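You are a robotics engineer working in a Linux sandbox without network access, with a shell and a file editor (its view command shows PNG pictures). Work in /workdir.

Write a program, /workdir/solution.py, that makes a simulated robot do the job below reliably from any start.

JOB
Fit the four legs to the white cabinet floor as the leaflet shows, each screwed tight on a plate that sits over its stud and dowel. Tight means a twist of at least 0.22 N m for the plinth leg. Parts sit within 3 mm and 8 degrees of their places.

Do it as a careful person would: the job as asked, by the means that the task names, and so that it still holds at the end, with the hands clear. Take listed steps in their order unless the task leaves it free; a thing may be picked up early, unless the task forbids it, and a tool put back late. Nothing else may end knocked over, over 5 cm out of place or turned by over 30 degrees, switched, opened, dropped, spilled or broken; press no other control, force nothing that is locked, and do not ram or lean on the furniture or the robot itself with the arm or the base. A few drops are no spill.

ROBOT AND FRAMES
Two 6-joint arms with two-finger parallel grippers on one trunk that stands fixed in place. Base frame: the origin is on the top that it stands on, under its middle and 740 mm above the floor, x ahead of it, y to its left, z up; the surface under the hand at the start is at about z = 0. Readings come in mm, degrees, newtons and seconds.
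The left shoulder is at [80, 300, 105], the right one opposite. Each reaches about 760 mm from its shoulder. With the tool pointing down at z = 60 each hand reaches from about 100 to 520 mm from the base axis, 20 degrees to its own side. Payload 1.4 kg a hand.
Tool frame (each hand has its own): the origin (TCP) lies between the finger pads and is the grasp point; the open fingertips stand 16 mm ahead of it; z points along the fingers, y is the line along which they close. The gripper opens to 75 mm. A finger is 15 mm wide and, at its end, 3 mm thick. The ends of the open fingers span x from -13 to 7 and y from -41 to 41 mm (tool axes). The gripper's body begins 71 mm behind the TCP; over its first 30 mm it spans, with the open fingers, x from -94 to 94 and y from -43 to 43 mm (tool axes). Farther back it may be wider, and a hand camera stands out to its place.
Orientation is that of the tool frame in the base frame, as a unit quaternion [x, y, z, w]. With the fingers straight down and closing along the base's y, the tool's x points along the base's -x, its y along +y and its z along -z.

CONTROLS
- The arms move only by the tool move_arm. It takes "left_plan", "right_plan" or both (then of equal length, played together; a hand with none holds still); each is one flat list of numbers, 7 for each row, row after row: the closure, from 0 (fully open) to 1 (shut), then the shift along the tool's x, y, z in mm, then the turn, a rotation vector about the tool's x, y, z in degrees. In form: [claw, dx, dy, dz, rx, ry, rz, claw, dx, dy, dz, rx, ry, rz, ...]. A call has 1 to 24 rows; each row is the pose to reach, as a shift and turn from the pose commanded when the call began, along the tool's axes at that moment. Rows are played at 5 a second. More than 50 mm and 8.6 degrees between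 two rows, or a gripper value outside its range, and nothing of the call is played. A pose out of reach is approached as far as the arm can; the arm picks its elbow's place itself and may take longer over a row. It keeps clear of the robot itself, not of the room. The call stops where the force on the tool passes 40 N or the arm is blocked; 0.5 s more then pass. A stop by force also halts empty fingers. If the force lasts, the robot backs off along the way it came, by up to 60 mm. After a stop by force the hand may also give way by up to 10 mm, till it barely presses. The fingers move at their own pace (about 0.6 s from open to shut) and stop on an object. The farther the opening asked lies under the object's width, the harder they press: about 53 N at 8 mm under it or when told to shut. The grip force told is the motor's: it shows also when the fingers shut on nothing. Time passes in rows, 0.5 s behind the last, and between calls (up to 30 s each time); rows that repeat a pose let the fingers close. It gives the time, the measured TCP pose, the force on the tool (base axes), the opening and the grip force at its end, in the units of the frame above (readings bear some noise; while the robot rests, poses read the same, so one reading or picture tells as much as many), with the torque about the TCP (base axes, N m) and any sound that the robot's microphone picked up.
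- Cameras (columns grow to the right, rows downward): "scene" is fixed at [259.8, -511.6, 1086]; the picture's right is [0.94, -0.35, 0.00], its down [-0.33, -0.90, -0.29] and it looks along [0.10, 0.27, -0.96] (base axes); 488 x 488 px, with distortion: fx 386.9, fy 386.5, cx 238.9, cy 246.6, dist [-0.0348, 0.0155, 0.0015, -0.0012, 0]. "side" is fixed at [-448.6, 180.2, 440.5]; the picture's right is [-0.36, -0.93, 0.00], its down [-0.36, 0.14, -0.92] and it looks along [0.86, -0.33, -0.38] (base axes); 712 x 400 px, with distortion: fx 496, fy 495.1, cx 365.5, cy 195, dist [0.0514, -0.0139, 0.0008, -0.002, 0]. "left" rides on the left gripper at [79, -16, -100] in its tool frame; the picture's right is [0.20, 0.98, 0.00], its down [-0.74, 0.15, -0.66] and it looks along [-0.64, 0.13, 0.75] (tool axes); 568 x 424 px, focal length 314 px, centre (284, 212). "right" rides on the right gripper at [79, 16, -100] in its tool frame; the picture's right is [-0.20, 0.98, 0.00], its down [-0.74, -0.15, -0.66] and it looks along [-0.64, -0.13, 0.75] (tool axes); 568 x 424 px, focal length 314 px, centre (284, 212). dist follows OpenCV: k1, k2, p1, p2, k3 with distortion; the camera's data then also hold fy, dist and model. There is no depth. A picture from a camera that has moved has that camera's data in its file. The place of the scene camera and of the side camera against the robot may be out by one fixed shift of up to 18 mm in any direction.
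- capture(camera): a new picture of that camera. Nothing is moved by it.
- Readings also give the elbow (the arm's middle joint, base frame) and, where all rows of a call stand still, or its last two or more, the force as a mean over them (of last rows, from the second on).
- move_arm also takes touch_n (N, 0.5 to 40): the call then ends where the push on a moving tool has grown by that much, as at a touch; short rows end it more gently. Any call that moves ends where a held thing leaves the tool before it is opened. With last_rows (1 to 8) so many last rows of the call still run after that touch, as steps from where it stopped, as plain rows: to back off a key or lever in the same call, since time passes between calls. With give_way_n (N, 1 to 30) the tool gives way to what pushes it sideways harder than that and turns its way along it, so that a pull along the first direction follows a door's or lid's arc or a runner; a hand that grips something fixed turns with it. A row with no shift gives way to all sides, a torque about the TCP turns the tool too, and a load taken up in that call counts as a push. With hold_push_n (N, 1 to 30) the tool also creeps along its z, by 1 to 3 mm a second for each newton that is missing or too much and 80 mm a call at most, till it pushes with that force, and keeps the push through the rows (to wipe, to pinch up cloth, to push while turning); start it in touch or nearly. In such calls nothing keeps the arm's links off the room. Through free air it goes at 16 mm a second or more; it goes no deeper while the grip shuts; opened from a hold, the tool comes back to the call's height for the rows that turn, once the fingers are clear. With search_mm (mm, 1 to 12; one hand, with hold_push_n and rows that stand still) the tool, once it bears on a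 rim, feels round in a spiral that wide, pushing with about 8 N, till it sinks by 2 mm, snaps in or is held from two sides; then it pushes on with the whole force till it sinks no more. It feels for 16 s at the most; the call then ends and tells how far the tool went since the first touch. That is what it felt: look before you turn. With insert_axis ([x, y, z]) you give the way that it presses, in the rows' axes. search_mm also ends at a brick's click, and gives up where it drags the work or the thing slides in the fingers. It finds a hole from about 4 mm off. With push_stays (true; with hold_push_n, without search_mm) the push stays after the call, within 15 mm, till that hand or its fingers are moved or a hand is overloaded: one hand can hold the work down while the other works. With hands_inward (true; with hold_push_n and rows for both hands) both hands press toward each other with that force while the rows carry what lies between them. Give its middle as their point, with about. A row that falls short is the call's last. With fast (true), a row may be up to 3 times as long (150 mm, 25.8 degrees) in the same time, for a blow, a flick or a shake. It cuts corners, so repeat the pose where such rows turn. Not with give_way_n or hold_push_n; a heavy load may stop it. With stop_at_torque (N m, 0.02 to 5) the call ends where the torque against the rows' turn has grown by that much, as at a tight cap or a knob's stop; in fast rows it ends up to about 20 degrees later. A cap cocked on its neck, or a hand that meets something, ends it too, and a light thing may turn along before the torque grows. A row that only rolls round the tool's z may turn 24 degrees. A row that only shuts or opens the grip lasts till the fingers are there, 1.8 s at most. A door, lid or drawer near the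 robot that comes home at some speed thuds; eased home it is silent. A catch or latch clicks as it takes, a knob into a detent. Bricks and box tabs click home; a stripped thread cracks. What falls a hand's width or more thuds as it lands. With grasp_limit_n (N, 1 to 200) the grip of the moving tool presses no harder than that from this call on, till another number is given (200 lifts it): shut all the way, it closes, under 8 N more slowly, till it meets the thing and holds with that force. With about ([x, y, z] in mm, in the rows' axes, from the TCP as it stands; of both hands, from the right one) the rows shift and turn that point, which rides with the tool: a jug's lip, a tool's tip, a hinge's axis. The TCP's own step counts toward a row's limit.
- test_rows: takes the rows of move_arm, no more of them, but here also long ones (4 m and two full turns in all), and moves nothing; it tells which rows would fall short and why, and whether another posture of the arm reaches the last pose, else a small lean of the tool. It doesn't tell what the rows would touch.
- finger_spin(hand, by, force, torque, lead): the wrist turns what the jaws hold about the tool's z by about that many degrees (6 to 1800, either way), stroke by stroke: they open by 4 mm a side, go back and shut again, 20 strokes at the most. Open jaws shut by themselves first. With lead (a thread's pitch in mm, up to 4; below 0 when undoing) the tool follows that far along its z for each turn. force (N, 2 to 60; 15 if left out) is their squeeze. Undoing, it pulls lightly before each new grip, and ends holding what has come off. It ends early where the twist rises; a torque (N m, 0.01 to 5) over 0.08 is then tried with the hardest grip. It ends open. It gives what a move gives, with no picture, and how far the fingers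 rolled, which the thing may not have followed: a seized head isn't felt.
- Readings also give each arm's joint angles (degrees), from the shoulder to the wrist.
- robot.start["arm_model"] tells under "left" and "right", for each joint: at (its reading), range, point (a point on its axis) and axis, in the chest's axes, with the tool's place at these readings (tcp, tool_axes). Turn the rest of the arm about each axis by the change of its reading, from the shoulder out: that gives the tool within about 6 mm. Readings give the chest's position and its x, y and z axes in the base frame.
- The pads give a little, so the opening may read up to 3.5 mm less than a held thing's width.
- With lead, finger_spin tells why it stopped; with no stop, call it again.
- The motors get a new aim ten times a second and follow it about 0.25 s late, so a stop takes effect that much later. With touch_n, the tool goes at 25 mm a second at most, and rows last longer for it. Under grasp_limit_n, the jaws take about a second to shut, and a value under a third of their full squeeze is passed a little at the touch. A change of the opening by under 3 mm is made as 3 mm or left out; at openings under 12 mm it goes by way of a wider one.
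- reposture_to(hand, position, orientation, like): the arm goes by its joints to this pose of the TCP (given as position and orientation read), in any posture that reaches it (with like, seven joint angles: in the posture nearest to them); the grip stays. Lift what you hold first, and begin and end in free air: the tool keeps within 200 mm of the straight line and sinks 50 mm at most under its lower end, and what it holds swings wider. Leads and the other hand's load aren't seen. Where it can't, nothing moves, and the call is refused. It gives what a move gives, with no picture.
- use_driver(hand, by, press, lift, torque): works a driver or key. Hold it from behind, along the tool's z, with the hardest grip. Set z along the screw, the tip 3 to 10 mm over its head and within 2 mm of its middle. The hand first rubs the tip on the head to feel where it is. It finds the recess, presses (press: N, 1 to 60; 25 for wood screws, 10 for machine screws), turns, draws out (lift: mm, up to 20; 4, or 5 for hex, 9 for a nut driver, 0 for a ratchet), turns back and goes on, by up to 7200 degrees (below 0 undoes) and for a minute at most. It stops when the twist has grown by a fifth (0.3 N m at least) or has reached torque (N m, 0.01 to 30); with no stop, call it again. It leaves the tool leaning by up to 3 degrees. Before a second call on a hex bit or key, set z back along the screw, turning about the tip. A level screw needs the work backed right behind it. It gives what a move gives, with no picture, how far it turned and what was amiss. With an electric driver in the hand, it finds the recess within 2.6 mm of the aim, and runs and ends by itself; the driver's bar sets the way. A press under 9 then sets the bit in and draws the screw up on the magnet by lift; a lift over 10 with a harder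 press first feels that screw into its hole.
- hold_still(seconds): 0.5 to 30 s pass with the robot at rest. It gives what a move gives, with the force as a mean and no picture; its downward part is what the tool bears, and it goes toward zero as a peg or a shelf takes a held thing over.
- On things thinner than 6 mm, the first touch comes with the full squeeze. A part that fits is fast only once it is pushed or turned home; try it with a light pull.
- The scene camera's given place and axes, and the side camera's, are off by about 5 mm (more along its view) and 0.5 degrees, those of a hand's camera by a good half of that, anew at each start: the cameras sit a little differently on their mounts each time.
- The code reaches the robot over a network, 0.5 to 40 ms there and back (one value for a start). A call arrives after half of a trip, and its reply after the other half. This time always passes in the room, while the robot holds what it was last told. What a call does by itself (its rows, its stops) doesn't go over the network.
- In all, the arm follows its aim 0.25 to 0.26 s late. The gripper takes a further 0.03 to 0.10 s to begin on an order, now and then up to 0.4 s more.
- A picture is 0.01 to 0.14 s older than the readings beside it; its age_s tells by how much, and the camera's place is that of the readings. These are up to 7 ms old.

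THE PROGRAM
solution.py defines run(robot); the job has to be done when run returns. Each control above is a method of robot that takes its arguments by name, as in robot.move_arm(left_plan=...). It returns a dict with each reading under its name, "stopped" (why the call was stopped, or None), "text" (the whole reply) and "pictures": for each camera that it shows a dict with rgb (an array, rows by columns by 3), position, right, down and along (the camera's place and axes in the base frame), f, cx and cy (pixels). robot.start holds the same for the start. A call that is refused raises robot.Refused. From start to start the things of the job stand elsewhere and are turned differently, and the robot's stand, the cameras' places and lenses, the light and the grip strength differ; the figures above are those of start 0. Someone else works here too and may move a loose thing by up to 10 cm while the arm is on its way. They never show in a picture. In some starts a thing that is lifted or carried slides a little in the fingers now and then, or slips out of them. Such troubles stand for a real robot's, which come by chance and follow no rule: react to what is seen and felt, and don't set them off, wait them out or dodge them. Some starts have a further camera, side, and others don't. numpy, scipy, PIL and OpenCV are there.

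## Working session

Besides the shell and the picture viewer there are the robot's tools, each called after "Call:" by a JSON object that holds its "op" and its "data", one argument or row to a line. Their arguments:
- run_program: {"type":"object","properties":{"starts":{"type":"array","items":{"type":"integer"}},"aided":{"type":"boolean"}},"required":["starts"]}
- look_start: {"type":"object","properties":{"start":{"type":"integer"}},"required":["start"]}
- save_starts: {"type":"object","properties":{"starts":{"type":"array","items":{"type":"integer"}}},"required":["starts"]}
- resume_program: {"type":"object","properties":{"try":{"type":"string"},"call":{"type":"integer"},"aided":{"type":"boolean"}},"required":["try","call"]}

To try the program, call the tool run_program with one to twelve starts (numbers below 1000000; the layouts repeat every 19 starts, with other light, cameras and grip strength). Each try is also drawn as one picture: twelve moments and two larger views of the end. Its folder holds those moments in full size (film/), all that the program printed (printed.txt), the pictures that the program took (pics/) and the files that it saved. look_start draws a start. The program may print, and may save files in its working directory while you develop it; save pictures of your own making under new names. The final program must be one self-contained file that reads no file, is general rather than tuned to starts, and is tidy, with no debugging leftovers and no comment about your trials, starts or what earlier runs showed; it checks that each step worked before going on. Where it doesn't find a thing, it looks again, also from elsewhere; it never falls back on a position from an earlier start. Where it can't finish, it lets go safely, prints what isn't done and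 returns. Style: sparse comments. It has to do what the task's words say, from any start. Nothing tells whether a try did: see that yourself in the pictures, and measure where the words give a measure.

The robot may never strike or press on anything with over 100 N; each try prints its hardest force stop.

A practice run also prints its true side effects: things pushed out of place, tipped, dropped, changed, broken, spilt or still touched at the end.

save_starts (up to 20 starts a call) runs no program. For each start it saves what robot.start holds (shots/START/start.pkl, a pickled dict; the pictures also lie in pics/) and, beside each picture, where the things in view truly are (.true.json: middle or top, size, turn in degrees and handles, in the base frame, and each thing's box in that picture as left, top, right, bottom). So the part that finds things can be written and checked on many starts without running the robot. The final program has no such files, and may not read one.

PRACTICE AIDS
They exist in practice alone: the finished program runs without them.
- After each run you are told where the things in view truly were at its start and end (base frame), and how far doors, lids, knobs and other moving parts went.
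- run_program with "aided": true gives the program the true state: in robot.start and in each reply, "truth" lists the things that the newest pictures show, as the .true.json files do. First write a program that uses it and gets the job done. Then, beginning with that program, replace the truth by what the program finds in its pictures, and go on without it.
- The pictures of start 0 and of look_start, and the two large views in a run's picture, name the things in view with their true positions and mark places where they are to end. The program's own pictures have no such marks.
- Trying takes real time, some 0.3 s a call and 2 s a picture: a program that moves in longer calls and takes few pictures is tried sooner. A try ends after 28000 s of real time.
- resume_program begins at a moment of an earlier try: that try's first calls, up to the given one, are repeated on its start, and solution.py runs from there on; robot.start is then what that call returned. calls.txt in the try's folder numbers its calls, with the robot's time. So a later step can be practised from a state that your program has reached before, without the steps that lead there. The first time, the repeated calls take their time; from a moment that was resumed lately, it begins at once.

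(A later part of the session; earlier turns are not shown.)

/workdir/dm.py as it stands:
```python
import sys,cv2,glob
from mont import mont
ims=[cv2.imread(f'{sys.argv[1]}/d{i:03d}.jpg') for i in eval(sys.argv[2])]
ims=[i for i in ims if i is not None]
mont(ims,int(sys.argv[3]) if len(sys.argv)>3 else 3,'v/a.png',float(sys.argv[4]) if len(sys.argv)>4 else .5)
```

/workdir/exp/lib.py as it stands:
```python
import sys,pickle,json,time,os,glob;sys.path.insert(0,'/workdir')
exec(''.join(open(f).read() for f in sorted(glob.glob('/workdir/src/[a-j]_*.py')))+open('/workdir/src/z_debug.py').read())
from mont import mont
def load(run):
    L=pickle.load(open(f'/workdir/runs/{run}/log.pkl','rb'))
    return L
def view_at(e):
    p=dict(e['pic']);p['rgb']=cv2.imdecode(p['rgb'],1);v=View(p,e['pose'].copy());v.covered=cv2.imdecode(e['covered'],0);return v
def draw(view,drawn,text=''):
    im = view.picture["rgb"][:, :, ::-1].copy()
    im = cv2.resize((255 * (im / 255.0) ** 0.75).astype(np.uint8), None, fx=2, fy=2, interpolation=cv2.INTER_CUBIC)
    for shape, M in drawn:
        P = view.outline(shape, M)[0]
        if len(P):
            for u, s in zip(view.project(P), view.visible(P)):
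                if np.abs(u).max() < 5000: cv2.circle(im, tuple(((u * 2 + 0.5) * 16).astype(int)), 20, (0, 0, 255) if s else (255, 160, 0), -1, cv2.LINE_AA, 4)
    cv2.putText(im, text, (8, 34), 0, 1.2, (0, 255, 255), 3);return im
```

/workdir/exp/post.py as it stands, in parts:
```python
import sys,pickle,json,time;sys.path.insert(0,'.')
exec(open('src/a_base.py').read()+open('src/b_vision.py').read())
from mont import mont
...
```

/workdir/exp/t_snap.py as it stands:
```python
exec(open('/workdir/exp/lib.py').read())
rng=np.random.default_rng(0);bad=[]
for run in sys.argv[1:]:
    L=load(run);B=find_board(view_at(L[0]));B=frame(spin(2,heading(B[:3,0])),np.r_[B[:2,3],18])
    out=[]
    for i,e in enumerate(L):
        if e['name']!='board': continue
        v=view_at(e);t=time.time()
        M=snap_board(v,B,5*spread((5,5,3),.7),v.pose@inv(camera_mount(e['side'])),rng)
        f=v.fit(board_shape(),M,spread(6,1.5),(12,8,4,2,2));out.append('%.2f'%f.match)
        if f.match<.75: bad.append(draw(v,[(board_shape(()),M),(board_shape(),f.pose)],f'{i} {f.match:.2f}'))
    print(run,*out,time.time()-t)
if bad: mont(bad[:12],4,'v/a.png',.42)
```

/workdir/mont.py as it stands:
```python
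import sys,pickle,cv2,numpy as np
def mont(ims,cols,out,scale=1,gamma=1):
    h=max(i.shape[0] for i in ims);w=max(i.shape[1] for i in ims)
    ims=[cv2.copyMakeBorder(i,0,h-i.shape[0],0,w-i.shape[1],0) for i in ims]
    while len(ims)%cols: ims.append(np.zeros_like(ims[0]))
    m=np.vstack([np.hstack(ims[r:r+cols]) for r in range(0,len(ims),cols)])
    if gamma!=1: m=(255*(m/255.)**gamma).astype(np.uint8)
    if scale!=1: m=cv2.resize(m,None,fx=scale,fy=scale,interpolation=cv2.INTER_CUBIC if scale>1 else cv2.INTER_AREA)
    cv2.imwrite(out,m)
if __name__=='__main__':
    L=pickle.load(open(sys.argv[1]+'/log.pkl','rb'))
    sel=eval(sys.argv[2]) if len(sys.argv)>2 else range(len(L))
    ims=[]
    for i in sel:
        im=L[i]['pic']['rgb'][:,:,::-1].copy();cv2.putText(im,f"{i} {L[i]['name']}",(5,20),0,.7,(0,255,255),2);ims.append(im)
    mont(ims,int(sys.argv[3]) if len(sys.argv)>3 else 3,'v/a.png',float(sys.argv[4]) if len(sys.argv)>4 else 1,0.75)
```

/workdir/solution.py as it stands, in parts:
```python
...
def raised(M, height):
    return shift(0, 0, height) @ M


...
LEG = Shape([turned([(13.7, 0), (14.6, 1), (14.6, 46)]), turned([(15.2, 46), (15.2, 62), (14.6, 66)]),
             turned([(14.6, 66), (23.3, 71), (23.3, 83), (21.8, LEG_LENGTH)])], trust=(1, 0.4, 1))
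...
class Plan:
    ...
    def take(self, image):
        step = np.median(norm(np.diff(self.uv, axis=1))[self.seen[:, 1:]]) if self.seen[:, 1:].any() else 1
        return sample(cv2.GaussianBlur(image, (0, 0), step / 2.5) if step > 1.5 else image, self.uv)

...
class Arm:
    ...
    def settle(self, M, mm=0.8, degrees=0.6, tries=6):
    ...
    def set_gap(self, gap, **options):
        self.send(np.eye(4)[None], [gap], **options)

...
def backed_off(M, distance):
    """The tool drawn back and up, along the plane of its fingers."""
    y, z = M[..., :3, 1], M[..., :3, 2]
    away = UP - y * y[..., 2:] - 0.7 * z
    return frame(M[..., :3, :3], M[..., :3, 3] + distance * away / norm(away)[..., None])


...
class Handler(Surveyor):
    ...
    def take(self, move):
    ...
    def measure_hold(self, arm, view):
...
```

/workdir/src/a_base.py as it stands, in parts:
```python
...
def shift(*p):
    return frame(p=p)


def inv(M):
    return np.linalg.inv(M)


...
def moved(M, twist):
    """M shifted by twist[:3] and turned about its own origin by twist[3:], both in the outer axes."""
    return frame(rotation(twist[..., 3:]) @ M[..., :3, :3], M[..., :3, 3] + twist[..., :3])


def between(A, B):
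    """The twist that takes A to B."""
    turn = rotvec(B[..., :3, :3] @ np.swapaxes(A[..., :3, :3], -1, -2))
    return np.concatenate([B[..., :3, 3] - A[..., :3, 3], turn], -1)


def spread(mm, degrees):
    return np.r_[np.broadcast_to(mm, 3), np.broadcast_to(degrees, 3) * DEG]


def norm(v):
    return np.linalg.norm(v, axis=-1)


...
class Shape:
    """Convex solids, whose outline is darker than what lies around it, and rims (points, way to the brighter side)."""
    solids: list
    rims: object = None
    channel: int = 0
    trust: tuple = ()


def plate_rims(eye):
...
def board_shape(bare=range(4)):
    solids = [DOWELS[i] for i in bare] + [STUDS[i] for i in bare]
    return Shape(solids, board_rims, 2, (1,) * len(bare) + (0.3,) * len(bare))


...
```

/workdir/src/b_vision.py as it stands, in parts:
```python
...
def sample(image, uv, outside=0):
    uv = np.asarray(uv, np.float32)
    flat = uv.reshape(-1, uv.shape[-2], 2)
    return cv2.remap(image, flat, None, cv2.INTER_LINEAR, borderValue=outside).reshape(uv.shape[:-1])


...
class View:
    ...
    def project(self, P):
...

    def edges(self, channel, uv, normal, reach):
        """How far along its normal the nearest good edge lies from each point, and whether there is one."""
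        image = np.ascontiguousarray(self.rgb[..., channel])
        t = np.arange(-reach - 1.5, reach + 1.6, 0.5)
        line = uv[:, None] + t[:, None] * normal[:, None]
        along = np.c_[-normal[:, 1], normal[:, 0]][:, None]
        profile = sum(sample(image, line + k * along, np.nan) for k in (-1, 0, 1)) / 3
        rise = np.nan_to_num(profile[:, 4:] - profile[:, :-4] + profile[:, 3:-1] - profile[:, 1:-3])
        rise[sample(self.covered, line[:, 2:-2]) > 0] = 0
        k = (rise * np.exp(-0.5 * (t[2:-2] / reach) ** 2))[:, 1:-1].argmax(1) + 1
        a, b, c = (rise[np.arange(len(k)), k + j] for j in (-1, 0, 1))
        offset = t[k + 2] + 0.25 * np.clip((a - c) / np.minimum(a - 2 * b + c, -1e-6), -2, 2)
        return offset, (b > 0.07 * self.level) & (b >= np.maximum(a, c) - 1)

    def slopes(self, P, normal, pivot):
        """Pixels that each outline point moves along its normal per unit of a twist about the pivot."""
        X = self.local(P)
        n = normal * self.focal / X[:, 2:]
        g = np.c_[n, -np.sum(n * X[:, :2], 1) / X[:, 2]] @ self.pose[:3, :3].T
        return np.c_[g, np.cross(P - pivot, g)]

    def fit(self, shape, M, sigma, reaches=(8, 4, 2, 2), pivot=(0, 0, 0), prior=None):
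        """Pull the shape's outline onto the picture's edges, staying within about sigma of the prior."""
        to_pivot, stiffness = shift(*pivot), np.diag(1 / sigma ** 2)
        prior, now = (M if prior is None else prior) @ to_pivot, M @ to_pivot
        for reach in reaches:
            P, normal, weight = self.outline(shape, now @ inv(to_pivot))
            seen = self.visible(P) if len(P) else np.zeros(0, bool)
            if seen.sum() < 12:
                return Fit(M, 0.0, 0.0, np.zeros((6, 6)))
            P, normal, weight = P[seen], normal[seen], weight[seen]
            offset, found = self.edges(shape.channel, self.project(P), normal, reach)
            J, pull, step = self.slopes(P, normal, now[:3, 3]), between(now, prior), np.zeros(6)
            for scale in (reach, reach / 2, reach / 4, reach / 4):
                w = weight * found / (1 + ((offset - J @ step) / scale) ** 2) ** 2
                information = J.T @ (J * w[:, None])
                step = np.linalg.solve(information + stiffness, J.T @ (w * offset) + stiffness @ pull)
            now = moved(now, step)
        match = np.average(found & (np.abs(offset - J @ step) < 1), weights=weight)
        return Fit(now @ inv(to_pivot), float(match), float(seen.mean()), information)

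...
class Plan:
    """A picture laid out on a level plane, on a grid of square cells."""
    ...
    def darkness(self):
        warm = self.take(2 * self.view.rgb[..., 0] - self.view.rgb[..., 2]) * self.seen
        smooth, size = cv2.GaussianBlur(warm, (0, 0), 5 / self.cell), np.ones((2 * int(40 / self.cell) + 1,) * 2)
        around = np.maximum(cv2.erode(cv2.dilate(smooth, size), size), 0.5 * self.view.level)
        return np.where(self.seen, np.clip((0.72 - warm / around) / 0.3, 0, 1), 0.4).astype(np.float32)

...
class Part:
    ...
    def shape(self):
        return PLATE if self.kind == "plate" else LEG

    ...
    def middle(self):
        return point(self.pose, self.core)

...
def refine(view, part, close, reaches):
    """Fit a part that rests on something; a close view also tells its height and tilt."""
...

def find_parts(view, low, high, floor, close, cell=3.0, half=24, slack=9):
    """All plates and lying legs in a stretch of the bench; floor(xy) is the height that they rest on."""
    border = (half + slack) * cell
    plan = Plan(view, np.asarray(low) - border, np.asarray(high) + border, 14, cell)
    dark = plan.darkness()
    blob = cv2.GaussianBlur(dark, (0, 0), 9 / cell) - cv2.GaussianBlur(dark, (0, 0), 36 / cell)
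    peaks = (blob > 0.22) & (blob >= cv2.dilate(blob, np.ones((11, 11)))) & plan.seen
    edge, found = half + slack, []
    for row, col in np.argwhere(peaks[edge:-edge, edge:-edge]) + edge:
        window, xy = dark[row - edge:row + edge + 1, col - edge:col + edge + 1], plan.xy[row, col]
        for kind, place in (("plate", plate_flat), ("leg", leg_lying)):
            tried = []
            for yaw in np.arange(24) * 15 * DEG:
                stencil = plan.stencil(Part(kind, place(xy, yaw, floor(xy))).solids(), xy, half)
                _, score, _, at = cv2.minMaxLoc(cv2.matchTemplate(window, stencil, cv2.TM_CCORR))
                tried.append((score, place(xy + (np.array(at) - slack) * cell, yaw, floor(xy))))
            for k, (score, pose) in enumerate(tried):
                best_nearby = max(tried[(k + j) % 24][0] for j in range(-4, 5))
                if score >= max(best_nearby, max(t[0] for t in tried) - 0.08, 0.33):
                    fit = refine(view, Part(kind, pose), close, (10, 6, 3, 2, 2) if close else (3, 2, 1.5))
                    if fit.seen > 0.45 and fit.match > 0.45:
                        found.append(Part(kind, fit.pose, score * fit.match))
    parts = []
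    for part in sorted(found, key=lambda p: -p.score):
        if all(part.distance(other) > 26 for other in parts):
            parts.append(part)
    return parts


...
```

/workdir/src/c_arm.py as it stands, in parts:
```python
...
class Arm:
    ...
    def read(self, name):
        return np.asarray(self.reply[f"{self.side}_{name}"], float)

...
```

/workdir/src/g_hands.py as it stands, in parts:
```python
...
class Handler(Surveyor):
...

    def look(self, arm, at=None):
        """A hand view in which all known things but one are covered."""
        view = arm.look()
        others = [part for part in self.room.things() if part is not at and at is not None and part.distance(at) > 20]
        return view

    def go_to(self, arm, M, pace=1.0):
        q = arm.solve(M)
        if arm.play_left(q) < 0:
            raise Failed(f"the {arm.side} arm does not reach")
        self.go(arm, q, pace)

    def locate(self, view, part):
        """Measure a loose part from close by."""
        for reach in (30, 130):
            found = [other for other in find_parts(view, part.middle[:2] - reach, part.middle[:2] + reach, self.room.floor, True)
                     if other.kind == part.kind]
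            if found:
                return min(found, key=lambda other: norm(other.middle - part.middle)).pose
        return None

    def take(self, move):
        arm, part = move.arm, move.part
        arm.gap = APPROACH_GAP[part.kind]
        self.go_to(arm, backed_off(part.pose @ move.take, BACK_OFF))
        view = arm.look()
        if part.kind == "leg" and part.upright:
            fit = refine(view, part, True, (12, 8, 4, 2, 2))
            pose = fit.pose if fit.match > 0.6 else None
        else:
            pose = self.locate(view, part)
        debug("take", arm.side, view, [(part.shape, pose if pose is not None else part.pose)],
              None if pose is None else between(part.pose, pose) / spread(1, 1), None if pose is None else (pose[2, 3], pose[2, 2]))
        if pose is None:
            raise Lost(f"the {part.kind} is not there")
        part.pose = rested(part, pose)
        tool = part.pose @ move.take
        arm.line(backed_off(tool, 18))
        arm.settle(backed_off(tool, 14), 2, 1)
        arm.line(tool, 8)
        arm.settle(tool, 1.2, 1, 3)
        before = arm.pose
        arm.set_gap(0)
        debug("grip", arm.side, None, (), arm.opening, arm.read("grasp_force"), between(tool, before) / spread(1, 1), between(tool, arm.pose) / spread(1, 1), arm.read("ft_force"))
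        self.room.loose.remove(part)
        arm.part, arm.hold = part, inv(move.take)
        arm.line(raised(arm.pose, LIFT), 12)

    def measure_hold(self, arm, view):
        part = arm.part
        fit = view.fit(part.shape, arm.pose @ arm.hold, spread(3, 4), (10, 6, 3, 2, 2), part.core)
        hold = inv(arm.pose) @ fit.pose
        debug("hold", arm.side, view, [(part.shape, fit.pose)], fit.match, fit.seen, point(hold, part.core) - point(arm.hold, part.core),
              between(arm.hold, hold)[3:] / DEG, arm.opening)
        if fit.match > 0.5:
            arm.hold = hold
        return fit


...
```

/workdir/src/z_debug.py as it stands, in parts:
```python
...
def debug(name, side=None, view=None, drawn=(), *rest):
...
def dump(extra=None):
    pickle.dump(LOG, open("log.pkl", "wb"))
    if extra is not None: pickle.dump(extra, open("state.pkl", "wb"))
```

```bash
cd /workdir && cat runs/008_start9/printed.txt
```

```text
0 board right 0.88 0.85 [-3.22  6.03  7.37  2.88  4.88 -2.08]
1 board right 0.86 0.88 [ 0.63 -2.04 -1.4   0.09 -0.02  0.2 ]
2 board right 0.85 0.82 [ 0.62 -1.47 -0.   -0.08  0.1  -0.24]
3 board right 0.89 0.87 [-1.6  -2.42 -4.93 -0.87  0.05 -0.19]
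4 board right 0.90 0.73 [-0.18  0.69  1.66  0.12 -0.17  0.16]
5 board right 0.93 0.75 [-0.02  0.79 -1.67  0.16  0.21  0.1 ]
6 board right 0.98 0.64 [ 0.7   0.53 -0.62  0.19  0.14 -0.12]
SAVED s0 37.4
7 take right [ 0.7  -1.31 -0.13 -0.22 -0.25  0.72] (np.float64(-0.1401964039400081), np.float64(0.9999833542172697))
 grip right 38.60 53.3 [ 0.73  0.18  0.82  0.06 -0.21 -0.07] [ 0.11 -0.68  0.16  0.16  0.03 -0.06] [ 0.2 -0.1  0.7]
8 hold right 0.83 0.81 [-0.25  0.16 -0.01] [ 2.07 -0.11  0.17] 38.60
9 board right 0.94 0.40 [ 0.17 -0.15 -0.89 -0.12 -0.24 -0.03]
local [ 0.1  -0.05 -0.84 -0.13 -0.25 -0.03]
above [ 0.38 -0.27 32.89 -0.09  0.02  0.08] F [-0.9  0.  -1. ] T [ 0.   -0.04 -0.01] op 38.6 None t 53.0
10 above right
SAVED p0 54.0
h30 [ 1.34  1.46 32.24  0.16 -0.22  0.07] F [-0.2 -0.2  1.2] T [-0.04  0.01  0.  ] op 38.6 None t 54.8
h27 [ 0.03 -0.32 26.3   0.24  0.02 -0.17] F [0.4 1.1 0.9] T [-0.03  0.06  0.  ] op 38.6 None t 55.5
h24 [-0.4  -0.4  24.08 -0.16  0.1   0.25] F [-1.2 -1.9  0.4] T [0.   0.01 0.01] op 38.6 None t 56.3
h20 [-0.46  0.73 20.18  0.09  0.01 -0.08] F [-0.6 -1.1  0.7] T [-0.05  0.07  0.04] op 38.6 None t 57.0
h16 [ 0.49 -0.3  17.18  0.08  0.01 -0.41] F [0.1 0.6 0.1] T [-0.03 -0.01  0.  ] op 38.6 None t 57.7
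h12 [-0.17  0.05 11.31  0.25  0.01  0.07] F [-0.4 -0.1  1. ] T [ 0.01  0.06 -0.02] op 38.6 None t 58.5
h9 [ 0.34  0.38  8.18 -0.07  0.01  0.08] F [0.3 0.2 0.5] T [-0.04  0.03  0.01] op 38.6 None t 59.2
h6 [ 0.14 -0.2   6.37  0.01  0.09  0.08] F [0.3 0.4 0.9] T [-0.06  0.07  0.03] op 38.6 None t 59.9
h3 [-0.32  0.25  2.88 -0.06  0.01  0.08] F [-1.5 -2.   0.2] T [-0.01  0.02  0.01] op 38.6 None t 60.6
h1 [-0.2  -0.1   1.59  0.1   0.    0.08] F [-0.1 -0.1 -0.4] T [-0.07  0.   -0.04] op 38.6 None t 61.4
h-1 [ 0.67 -0.2   1.04  0.09 -0.16  0.07] F [-0.7 -0.1  3.1] T [ 0.04 -0.05 -0.03] op 38.6 None t 62.1
11 down right
12 after right 0.78 [ 0.19 -0.8   0.55  0.09  0.21  0.15]
13 take right [-0.51  0.83  1.32  0.06  0.65 -6.88] (np.float64(1.3196354153907723), np.float64(0.9999371919929864))
 grip right 35.60 53.1 [-0.72 -0.15  0.24  0.04 -0.07 -0.08] [-0.73  0.33  0.28  0.28 -0.06 -0.2 ] [1.  0.6 1. ]
14 hold right 0.82 0.82 [0.08 0.03 0.86] [ 0.75 -0.13 -6.81] 35.60
15 board right 0.83 0.41 [ 0.58 -0.8  -1.45  0.07 -0.03 -0.14]
local [ 0.29 -0.52 -1.11  0.08 -0.07 -0.09]
above [-0.19 -0.48 32.95  0.03  0.03 -0.02] F [0.1 0.3 0.3] T [-0.01  0.04  0.03] op 35.6 None t 82.6
16 above right
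SAVED p1 83.6
h30 [-0.15 -0.08 29.16 -0.06 -0.04 -0.02] F [1.3 1.6 0.4] T [-0.03  0.03  0.01] op 35.6 None t 84.4
h27 [-0.07 -0.26 27.34  0.03  0.03 -0.02] F [ 0.2  0.  -0.4] T [-0.03  0.03  0.01] op 35.6 None t 85.1
h24 [ 0.04 -0.04 24.04  0.03  0.03 -0.02] F [-0.2 -0.3 -0.8] T [-0.05 -0.01  0.04] op 35.6 None t 85.9
h20 [-0.23 -0.23 19.44  0.03  0.02 -0.02] F [0.9 1.6 0.3] T [-0.05  0.08 -0.01] op 35.6 None t 86.6
h16 [ 0.97  0.31 17.19  0.06 -0.23 -0.03] F [-0.1 -0.4  1.5] T [-0.04  0.05  0.02] op 35.6 None t 87.3
h12 [-0.87 -0.39  9.79 -0.42  0.69 -0.08] F [-6.1 -3.8 -2. ] T [ 0.03 -0.04  0.  ] op 35.6 None t 88.1
h9 [-0.36  0.06  7.49 -0.09  0.21 -0.1 ] F [ 0.9  1.3 -0.8] T [-0.01  0.   -0.01] op 35.6 None t 88.8
h6 [-0.31 -0.11  5.66  0.26 -0.1  -0.12] F [2.8 1.1 1.6] T [-0.03  0.02 -0.02] op 35.6 None t 89.5
h3 [ 0.41  0.08  5.09  0.15 -0.17  0.23] F [-2.2 -1.1 -0.3] T [ 0.03  0.   -0.05] op 35.6 None t 90.3
h1 [ 0.75  0.31  1.99  0.23 -0.26 -0.12] F [-0.2  0.1  0.5] T [ 0.   -0.01  0.  ] op 35.6 None t 91.0
h-1 [-0.24 -0.27  0.44  0.03  0.02 -0.02] F [-1.1 -0.1  0.7] T [ 0.05 -0.07 -0.02] op 35.6 None t 91.7
17 down right
18 after right 0.77 [-0.22 -0.81  0.18 -0.17 -0.11  0.31]
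SAVED s1 95.9
7.024837113373596 [[-0.48  0.    0.87 -4.47]
 [ 0.    1.    0.    0.  ]
 [-0.87  0.   -0.48 77.19]
 [ 0.    0.    0.    1.  ]] [[  1.     0.     0.   303.48]
 [  0.     1.     0.   -92.01]
 [  0.     0.     1.    18.  ]
 [  0.     0.     0.     1.  ]] None
19 take right None None
Traceback (most recent call last):
  File "solution.py", line 1281, in run
    H.take(m);part=m.part;v=a.look();H.measure_hold(a,v)
    ~~~~~~^^^
  File "solution.py", line 1188, in take
    raise Lost(f"the {part.kind} is not there")
<run_path>.Lost: the leg is not there
```

```bash
cd /workdir && python3 dm.py runs/008_start9 "[7,8,9,11,12,13,14,18,19]" 3 .58; wc -l solution.py; cat runs/008_start9/calls.txt | tail -15 | cut -c1-150
```

```text
1293 solution.py
79 88.8 s move_arm
80 89.5 s move_arm
81 90.3 s move_arm
82 91.0 s move_arm
83 91.7 s move_arm
84 92.7 s hold_still
85 92.8 s capture
86 93.7 s move_arm
87 94.8 s move_arm
88 95.9 s hold_still
89 95.9 s capture
90 101.9 s move_arm
91 103.6 s move_arm
92 104.7 s hold_still
93 104.7 s capture
```

View /workdir/v/a.png

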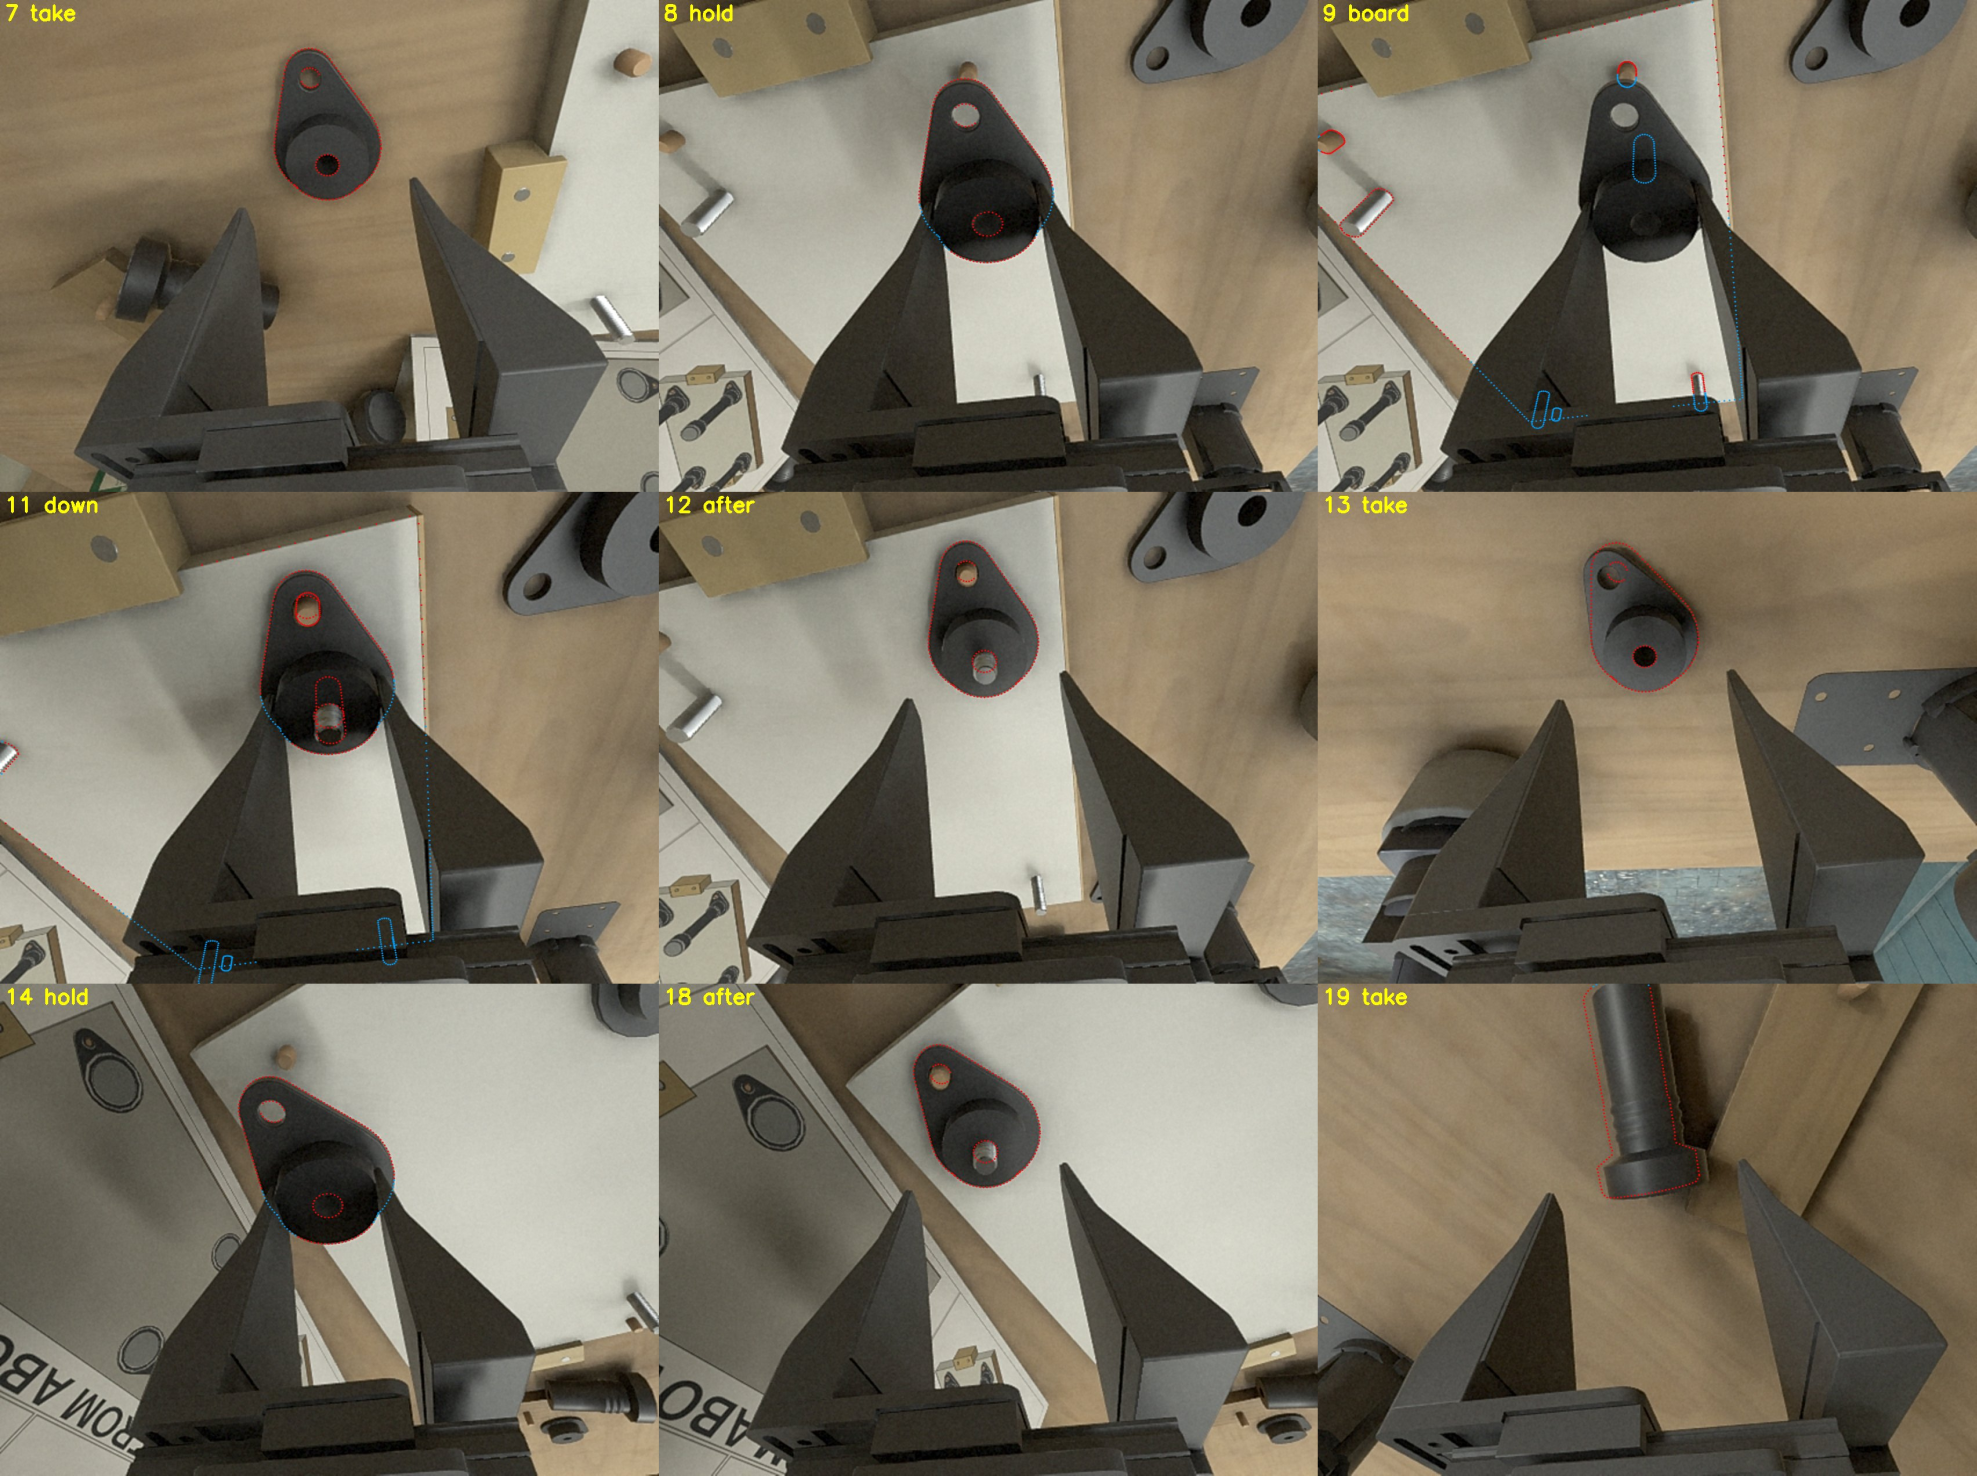

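```bash
cd /workdir && cat > exp/t_loc.py <<'E'
exec(open('/workdir/exp/lib.py').read())
L=load('008_start9');ims=[]
for i in (19,13):
    v=view_at(L[i]);c=L[i]['drawn'][0][:2,3]
    plan=Plan(v,c-130,c+130,14,3);d=plan.darkness();blob=cv2.GaussianBlur(d,(0,0),3)-cv2.GaussianBlur(d,(0,0),12);print(blob.max(),v.level)
    ims+=[cv2.resize(cv2.cvtColor((np.clip(x,0,1)*255).astype(np.uint8),cv2.COLOR_GRAY2BGR),(424,424),interpolation=0) for x in (d,blob*2)]
    r,g,b=v.rgb.transpose(2,0,1)
    for x in (r/200,(3*r-2*b)/330,(r-b)/(r+b+10)*3+.1): ims.append(cv2.cvtColor((np.clip(x,0,1)*255).astype(np.uint8),cv2.COLOR_GRAY2BGR)[:,72:496])
mont(ims,5,'v/a.png',.9)
E
python3 exp/t_loc.py
```

```text
0.5928112 115.0
0.67413473 129.0
```

View /workdir/v/a.png

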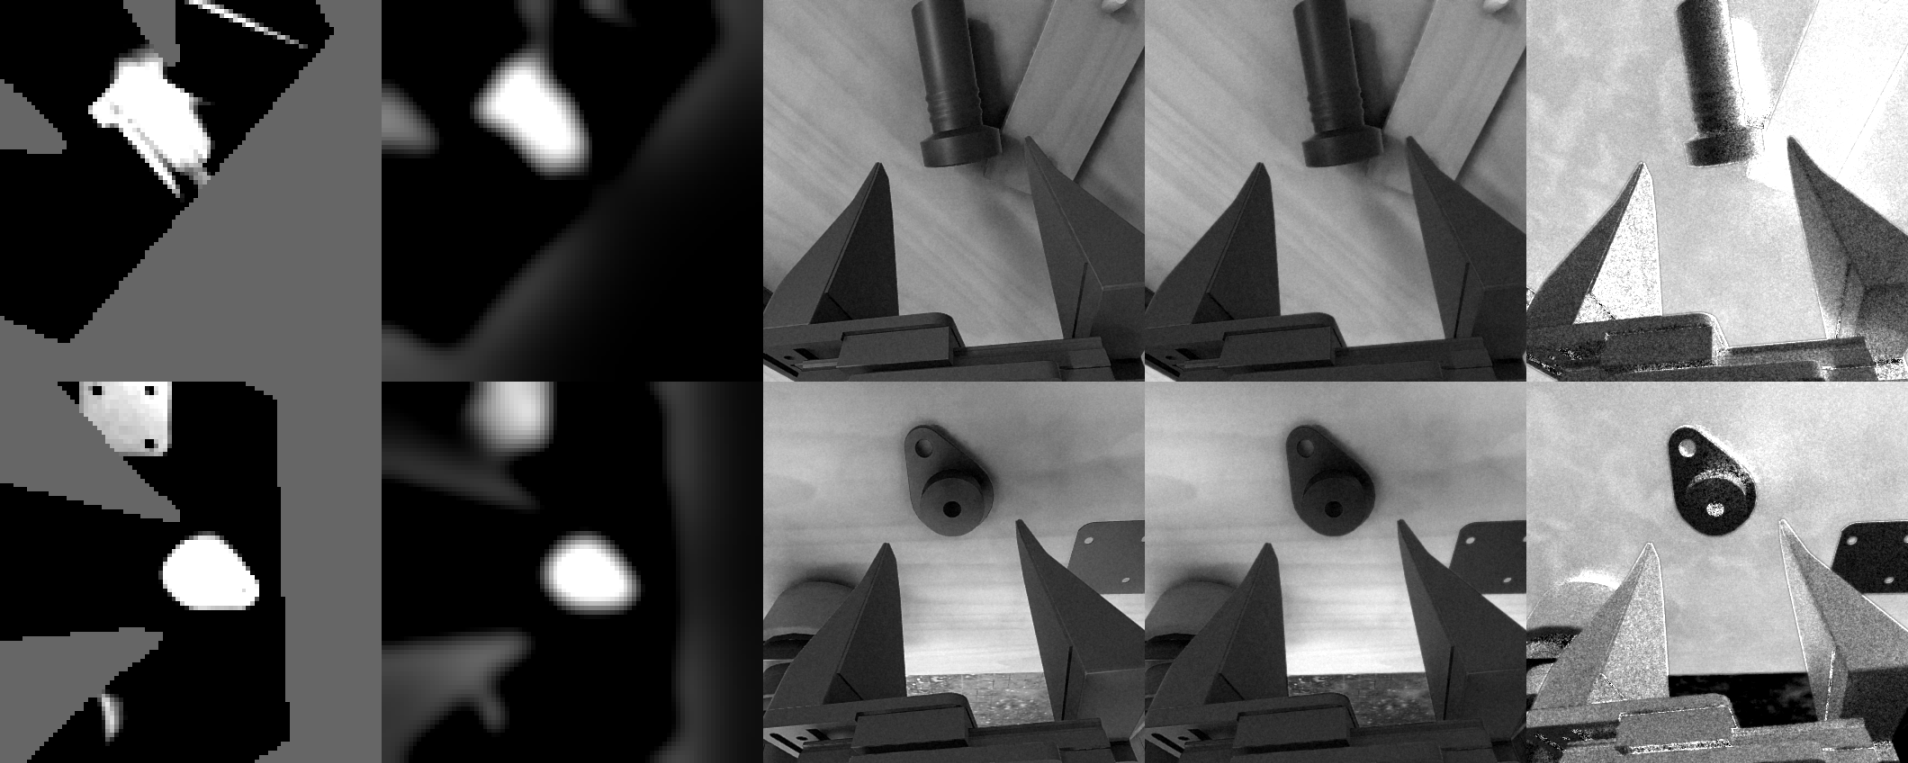

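```bash
cd /workdir && python3 - <<'E'
s=open('src/b_vision.py').read()
a=s.index("    def edges(self");b=s.index("    def slopes(self")
s=s[:a]+'''    def edges(self, shape, uv, normal, reach):
        """How far along its normal the nearest sharp edge lies from each point, and how clear it is (0 to 1)."""
        image = np.ascontiguousarray(self.rgb[..., shape.channel])
        t = np.arange(-reach - 3.5, reach + 3.6, 0.5)
        line = uv[:, None] + t[:, None] * normal[:, None]
        along = np.c_[-normal[:, 1], normal[:, 0]][:, None]
        profile = sum(sample(image, line + k * along, np.nan) for k in (-1.5, -0.5, 0.5, 1.5)) / 4
        at = [profile[:, 6 + k:len(t) - 6 + k] for k in range(-6, 7)]
        rise = np.nan_to_num(at[8] - at[4] + at[7] - at[5])
        sharp = np.nan_to_num((rise - 0.4 * (at[12] - at[0])) / (at[6] + 0.15 * self.level)) * np.sign(rise)
        sharp *= np.where(rise > 0, 1, shape.reversed) * (sample(self.covered, line[:, 6:-6]) == 0)
        a, b, c = np.abs(rise[:, :-2]), np.abs(rise[:, 1:-1]), np.abs(rise[:, 2:])
        clear = np.tanh(np.maximum(sharp[:, 1:-1] - 0.04, 0) / 0.25) * (b >= np.maximum(a, c))
        k = np.arange(len(uv)), (clear * np.exp(-0.5 * (t[7:-7] / reach) ** 2)).argmax(1)
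        return t[7:-7][k[1]] + 0.25 * np.clip((a - c)[k] / np.minimum((a - 2 * b + c)[k], -1e-6), -1, 1), clear[k]

'''+s[b:]
s=s.replace("offset, found = self.edges(shape.channel, self.project(P), normal, reach)","offset, clear = self.edges(shape, self.project(P), normal, reach)")
s=s.replace("w = weight * found / (1","w = weight * clear / (1")
s=s.replace("match = np.average(found & (np.abs(offset - J @ step) < 1), weights=weight)","match = np.average(np.minimum(2 * clear, 1) * (np.abs(offset - J @ step) < 1), weights=weight)")
s=s.replace('''def find_parts(view''','''def snap(view, part, sigma, rng, tries=10):
    """The best fit of a part from several first guesses round its supposed pose."""
    core = shift(*part.core)
    guesses = moved(part.pose @ core, np.r_[np.zeros((1, 6)), rng.normal(0, 0.7, (tries - 1, 6))] * sigma) @ inv(core)
    fits = [view.fit(part.shape, M, sigma, (9, 6, 3, 2, 2), part.core, part.pose) for M in guesses]
    return max(fits, key=lambda fit: fit.match * fit.seen ** 0.3)


def find_parts(view''')
open('src/b_vision.py','w').write(s)
s=open('src/a_base.py').read()
s=s.replace('''    trust: tuple = ()
''','''    trust: tuple = ()
    reversed: float = 0.6      # how much an edge counts whose outer side is the darker one, as in a shadow
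''')
s=s.replace("(0.3,) * len(bare))","(0.3,) * len(bare), 0)")
open('src/a_base.py','w').write(s)
s=open('src/g_hands.py').read()
a=s.index("    def look(self, arm, at");b=s.index("    def go_to(")
s=s[:a]+s[b:]
s=s.replace('''        for reach in (30, 130):
            found = [other for other in find_parts(view, part.middle[:2] - reach, part.middle[:2] + reach, self.room.floor, True)
                     if other.kind == part.kind]
            if found:
                return min(found, key=lambda other: norm(other.middle - part.middle)).pose
        return None
''','''        sigma = spread((6, 6, 1.5), (1, 1, 8)) if part.upright else spread((6, 6, 4), (5, 5, 8))
        found = find_parts(view, part.middle[:2] - 30, part.middle[:2] + 30, self.room.floor, True)
        fits = [snap(view, guess, sigma, self.rng) for guess in [part] + found if guess.kind == part.kind]
        fit = max(fits, key=lambda fit: fit.match * fit.seen ** 0.3)
        debug("locate", None, None, (), [(round(f.match, 2), round(f.seen, 2)) for f in fits])
        return fit.pose if fit.match > 0.55 and fit.seen > 0.4 else None
''')
s=s.replace('''        if part.kind == "leg" and part.upright:
            fit = refine(view, part, True, (12, 8, 4, 2, 2))
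            pose = fit.pose if fit.match > 0.6 else None
        else:
            pose = self.locate(view, part)
''','''        pose = self.locate(view, part)
''')
s=s.replace("fit = view.fit(part.shape, arm.pose @ arm.hold, spread(3, 4), (10, 6, 3, 2, 2), part.core)","part.pose = arm.pose @ arm.hold\n        fit = snap(view, part, spread(3, 5), self.rng)")
open('src/g_hands.py','w').write(s)
E
cat > exp/t_loc.py <<'E'
exec(open('/workdir/exp/lib.py').read())
L=load('008_start9');ims=[];rng=np.random.default_rng(0)
for i,k in ((19,'leg'),(13,'plate'),(7,'plate'),(8,'plate'),(14,'plate'),(12,'plate')):
    v=view_at(L[i]);p=Part(k,L[i]['drawn'][0]);t=time.time()
    f=snap(v,p,spread((6,6,1.5),(1,1,8)) if k=='plate' else spread((6,6,4),(5,5,8)),rng);print(f.match,f.seen,between(p.pose,f.pose)/spread(1,1),time.time()-t)
    ims.append(draw(v,[(p.shape,f.pose)])[:600,200:900])
mont(ims,3,'v/a.png',.9)
E
python3 exp/t_loc.py; python3 exp/t_snap.py 006_start0 006_start3 006_start9;python3 exp/t_loc.py >/dev/null
```

```text
0.9159471395200698 0.9017341040462428 [ 2.63 -3.35  1.67  1.19 -0.84 -0.91] 0.06911134719848633
0.9182389937106918 1.0 [-0.69  0.11 -0.92  0.27  0.38  7.58] 0.07152390480041504
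0.9937888198757764 1.0 [ 0.01 -0.01 -0.02 -0.02 -0.06 -0.01] 0.06999015808105469
0.9623244084619187 0.8087431693989071 [ 0.01  0.   -0.01 -0.02  0.32 -0.07] 0.0652925968170166
0.9242958965662279 0.8172043010752689 [-0.01  0.01 -0.01  0.01 -0.1   0.04] 0.06648993492126465
0.9001379608645202 1.0 [ 0.   -0.01  0.01  0.24  0.13  0.03] 0.06654191017150879
006_start0 0.89 0.89 0.90 0.90 0.93 0.94 0.95 0.96 0.98 0.94 0.94 0.90 0.88 0.98 0.98 0.97 0.98 0.98 0.90 0.99 0.98 0.99 0.99 0.93 0.94 0.91 0.96 0.98 0.47849297523498535
006_start3 0.94 0.97 0.89 0.94 0.83 0.91 0.88 0.87 0.74 0.82 0.95 0.82 0.95 0.89 0.87 0.88 0.89 0.90 0.90 0.93 0.90 0.89 0.91 0.89 0.90 0.90 0.92 0.89 0.42753124237060547
006_start9 0.95 0.94 0.95 0.94 0.91 0.97 0.97 0.95 0.92 0.88 0.89 0.88 0.85 0.96 0.91 0.89 0.42748022079467773
```

View /workdir/v/a.png

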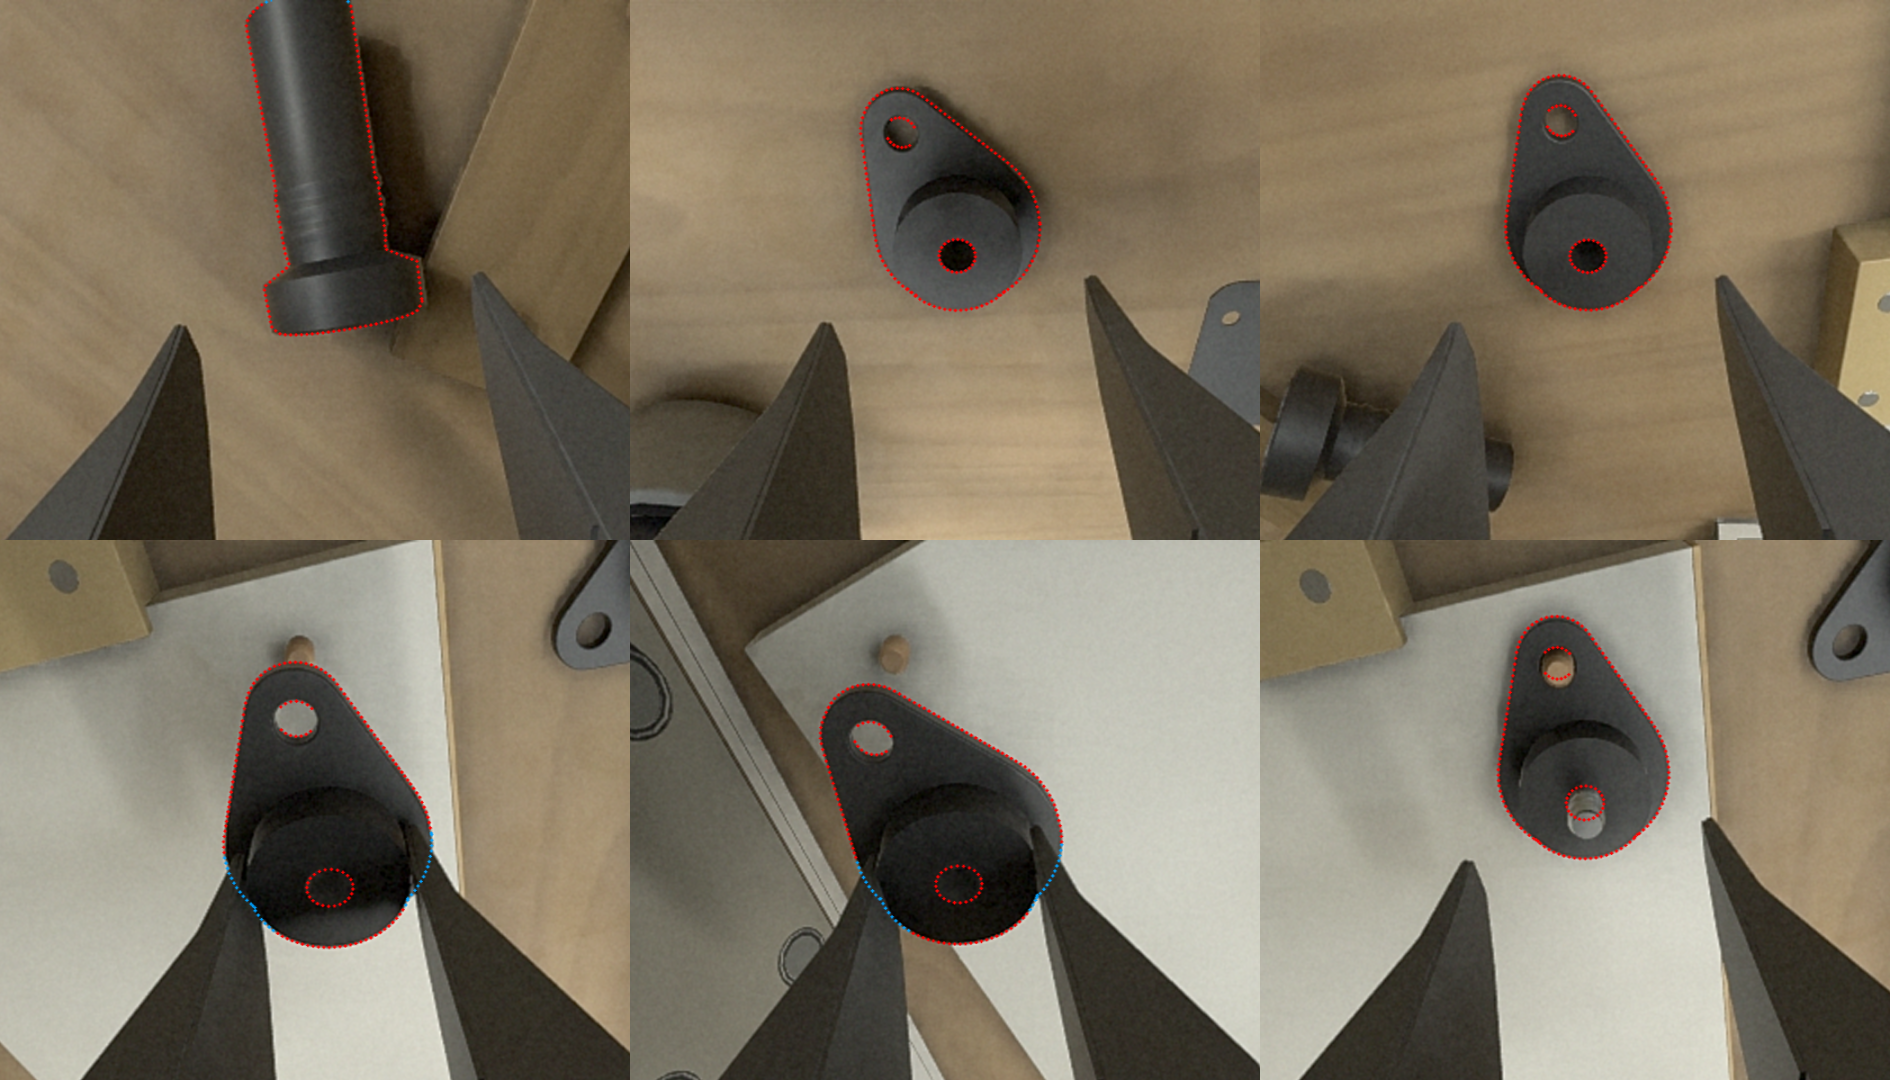

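```bash
cd /workdir && cat >> src/z_debug.py <<'E'
def st(arm,name,ref):
    P=arm.pose@arm.hold
    print(name,between(ref,P)/spread(1,1),'F',arm.read('ft_force'),'T',arm.read('torque'),'op',arm.opening,arm.reply['stopped'],'t',arm.reply['t'])
def words(arm): print('   >>',[l for l in arm.reply['text'].split('\n') if not l.startswith(('left_','right_','chest','t:'))])
def save(H,name):
    pickle.dump(dict(arms=[{k:v for k,v in a.__dict__.items() if k not in('robot','part')}|{'reply':{k:v for k,v in a.reply.items() if k!='pictures'}} for a in H.arms],board=H.room.board,leaflet=H.room.leaflet,
      loose=[(p.kind,p.pose) for p in H.room.loose],fitted={k:{i:p.pose for i,p in v.items()} for k,v in H.room.fitted.items()},scene=H.scene_pose,held=[a.part and a.part.kind for a in H.arms]),open(name+'.pkl','wb'))
    print('SAVED',name,max(a.reply['t'] for a in H.arms))
def restore(H,d):
    r=H.robot.hold_still(seconds=.5)
    for a,s,k in zip(H.arms,d['arms'],d['held']):
        a.__dict__.update(s);a.reply=r;a.part=k and Part(k,a.pose@a.hold)
    H.room.board,H.room.leaflet,H.scene_pose=d['board'],d['leaflet'],d['scene']
    H.room.loose=[Part(*p) for p in d['loose']];H.room.fitted={k:{i:Part(k,p) for i,p in v.items()} for k,v in d['fitted'].items()}
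E
cat > mk.sh <<'E'
#!/bin/bash
# mk.sh experiment [state.pkl]
cd /workdir; cat src/[a-j]_*.py src/z_debug.py > solution.py
if [ -n "$2" ]; then echo "import base64;STATE=pickle.loads(base64.b64decode('$(base64 -w0 $2)'))" >> solution.py; fi
cat $1 >> solution.py; python3 -c "import solution"
E
chmod +x mk.sh; cat > exp/e7.py <<'E'

def run(robot):
  H=Handler(robot);room=H.room;restore(H,STATE);a=H.arms[1]
  try:
    m=min((m for m in (H.planner.plan(p,[a]) for p in room.loose if p.kind=='leg') if m),key=lambda m:m.cost)
    H.take(m);part=m.part;v=a.look();H.measure_hold(a,v)
    H.go_to(a,raised(m.target,30)@m.put);v=a.look();H.measure_hold(a,v);save(H,'l0')
    tgt=m.target@m.put@inv(m.take)
    a.settle(raised(tgt,8)@inv(a.hold),1.5,1)
    for h in (4,1,-1):
        a.line(raised(tgt,h)@inv(a.hold));st(a,f'h{h}',tgt)
    a.set_gap(70);part.pose=m.target;a.part=None;room.loose.append(part);a.line(backed_off(a.pose,45))
    v=a.look();f=refine(v,part,True,(8,4,2,2));debug('after',a.side,v,[(LEG,f.pose)],f.match,between(part.pose,f.pose)/spread(1,1))
    save(H,'l1')
    m=H.planner.plan(part,[a]);print(m.cost,m.take,m.target,m.seat)
    H.take(m);H.go_to(a,raised(m.target,26)@m.put)
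    v=a.look();H.measure_hold(a,v);save(H,'l2')
  finally: dump()
E
./mk.sh exp/e7.py runs/008_start9/s1.pkl
```

```text
(no output)
```

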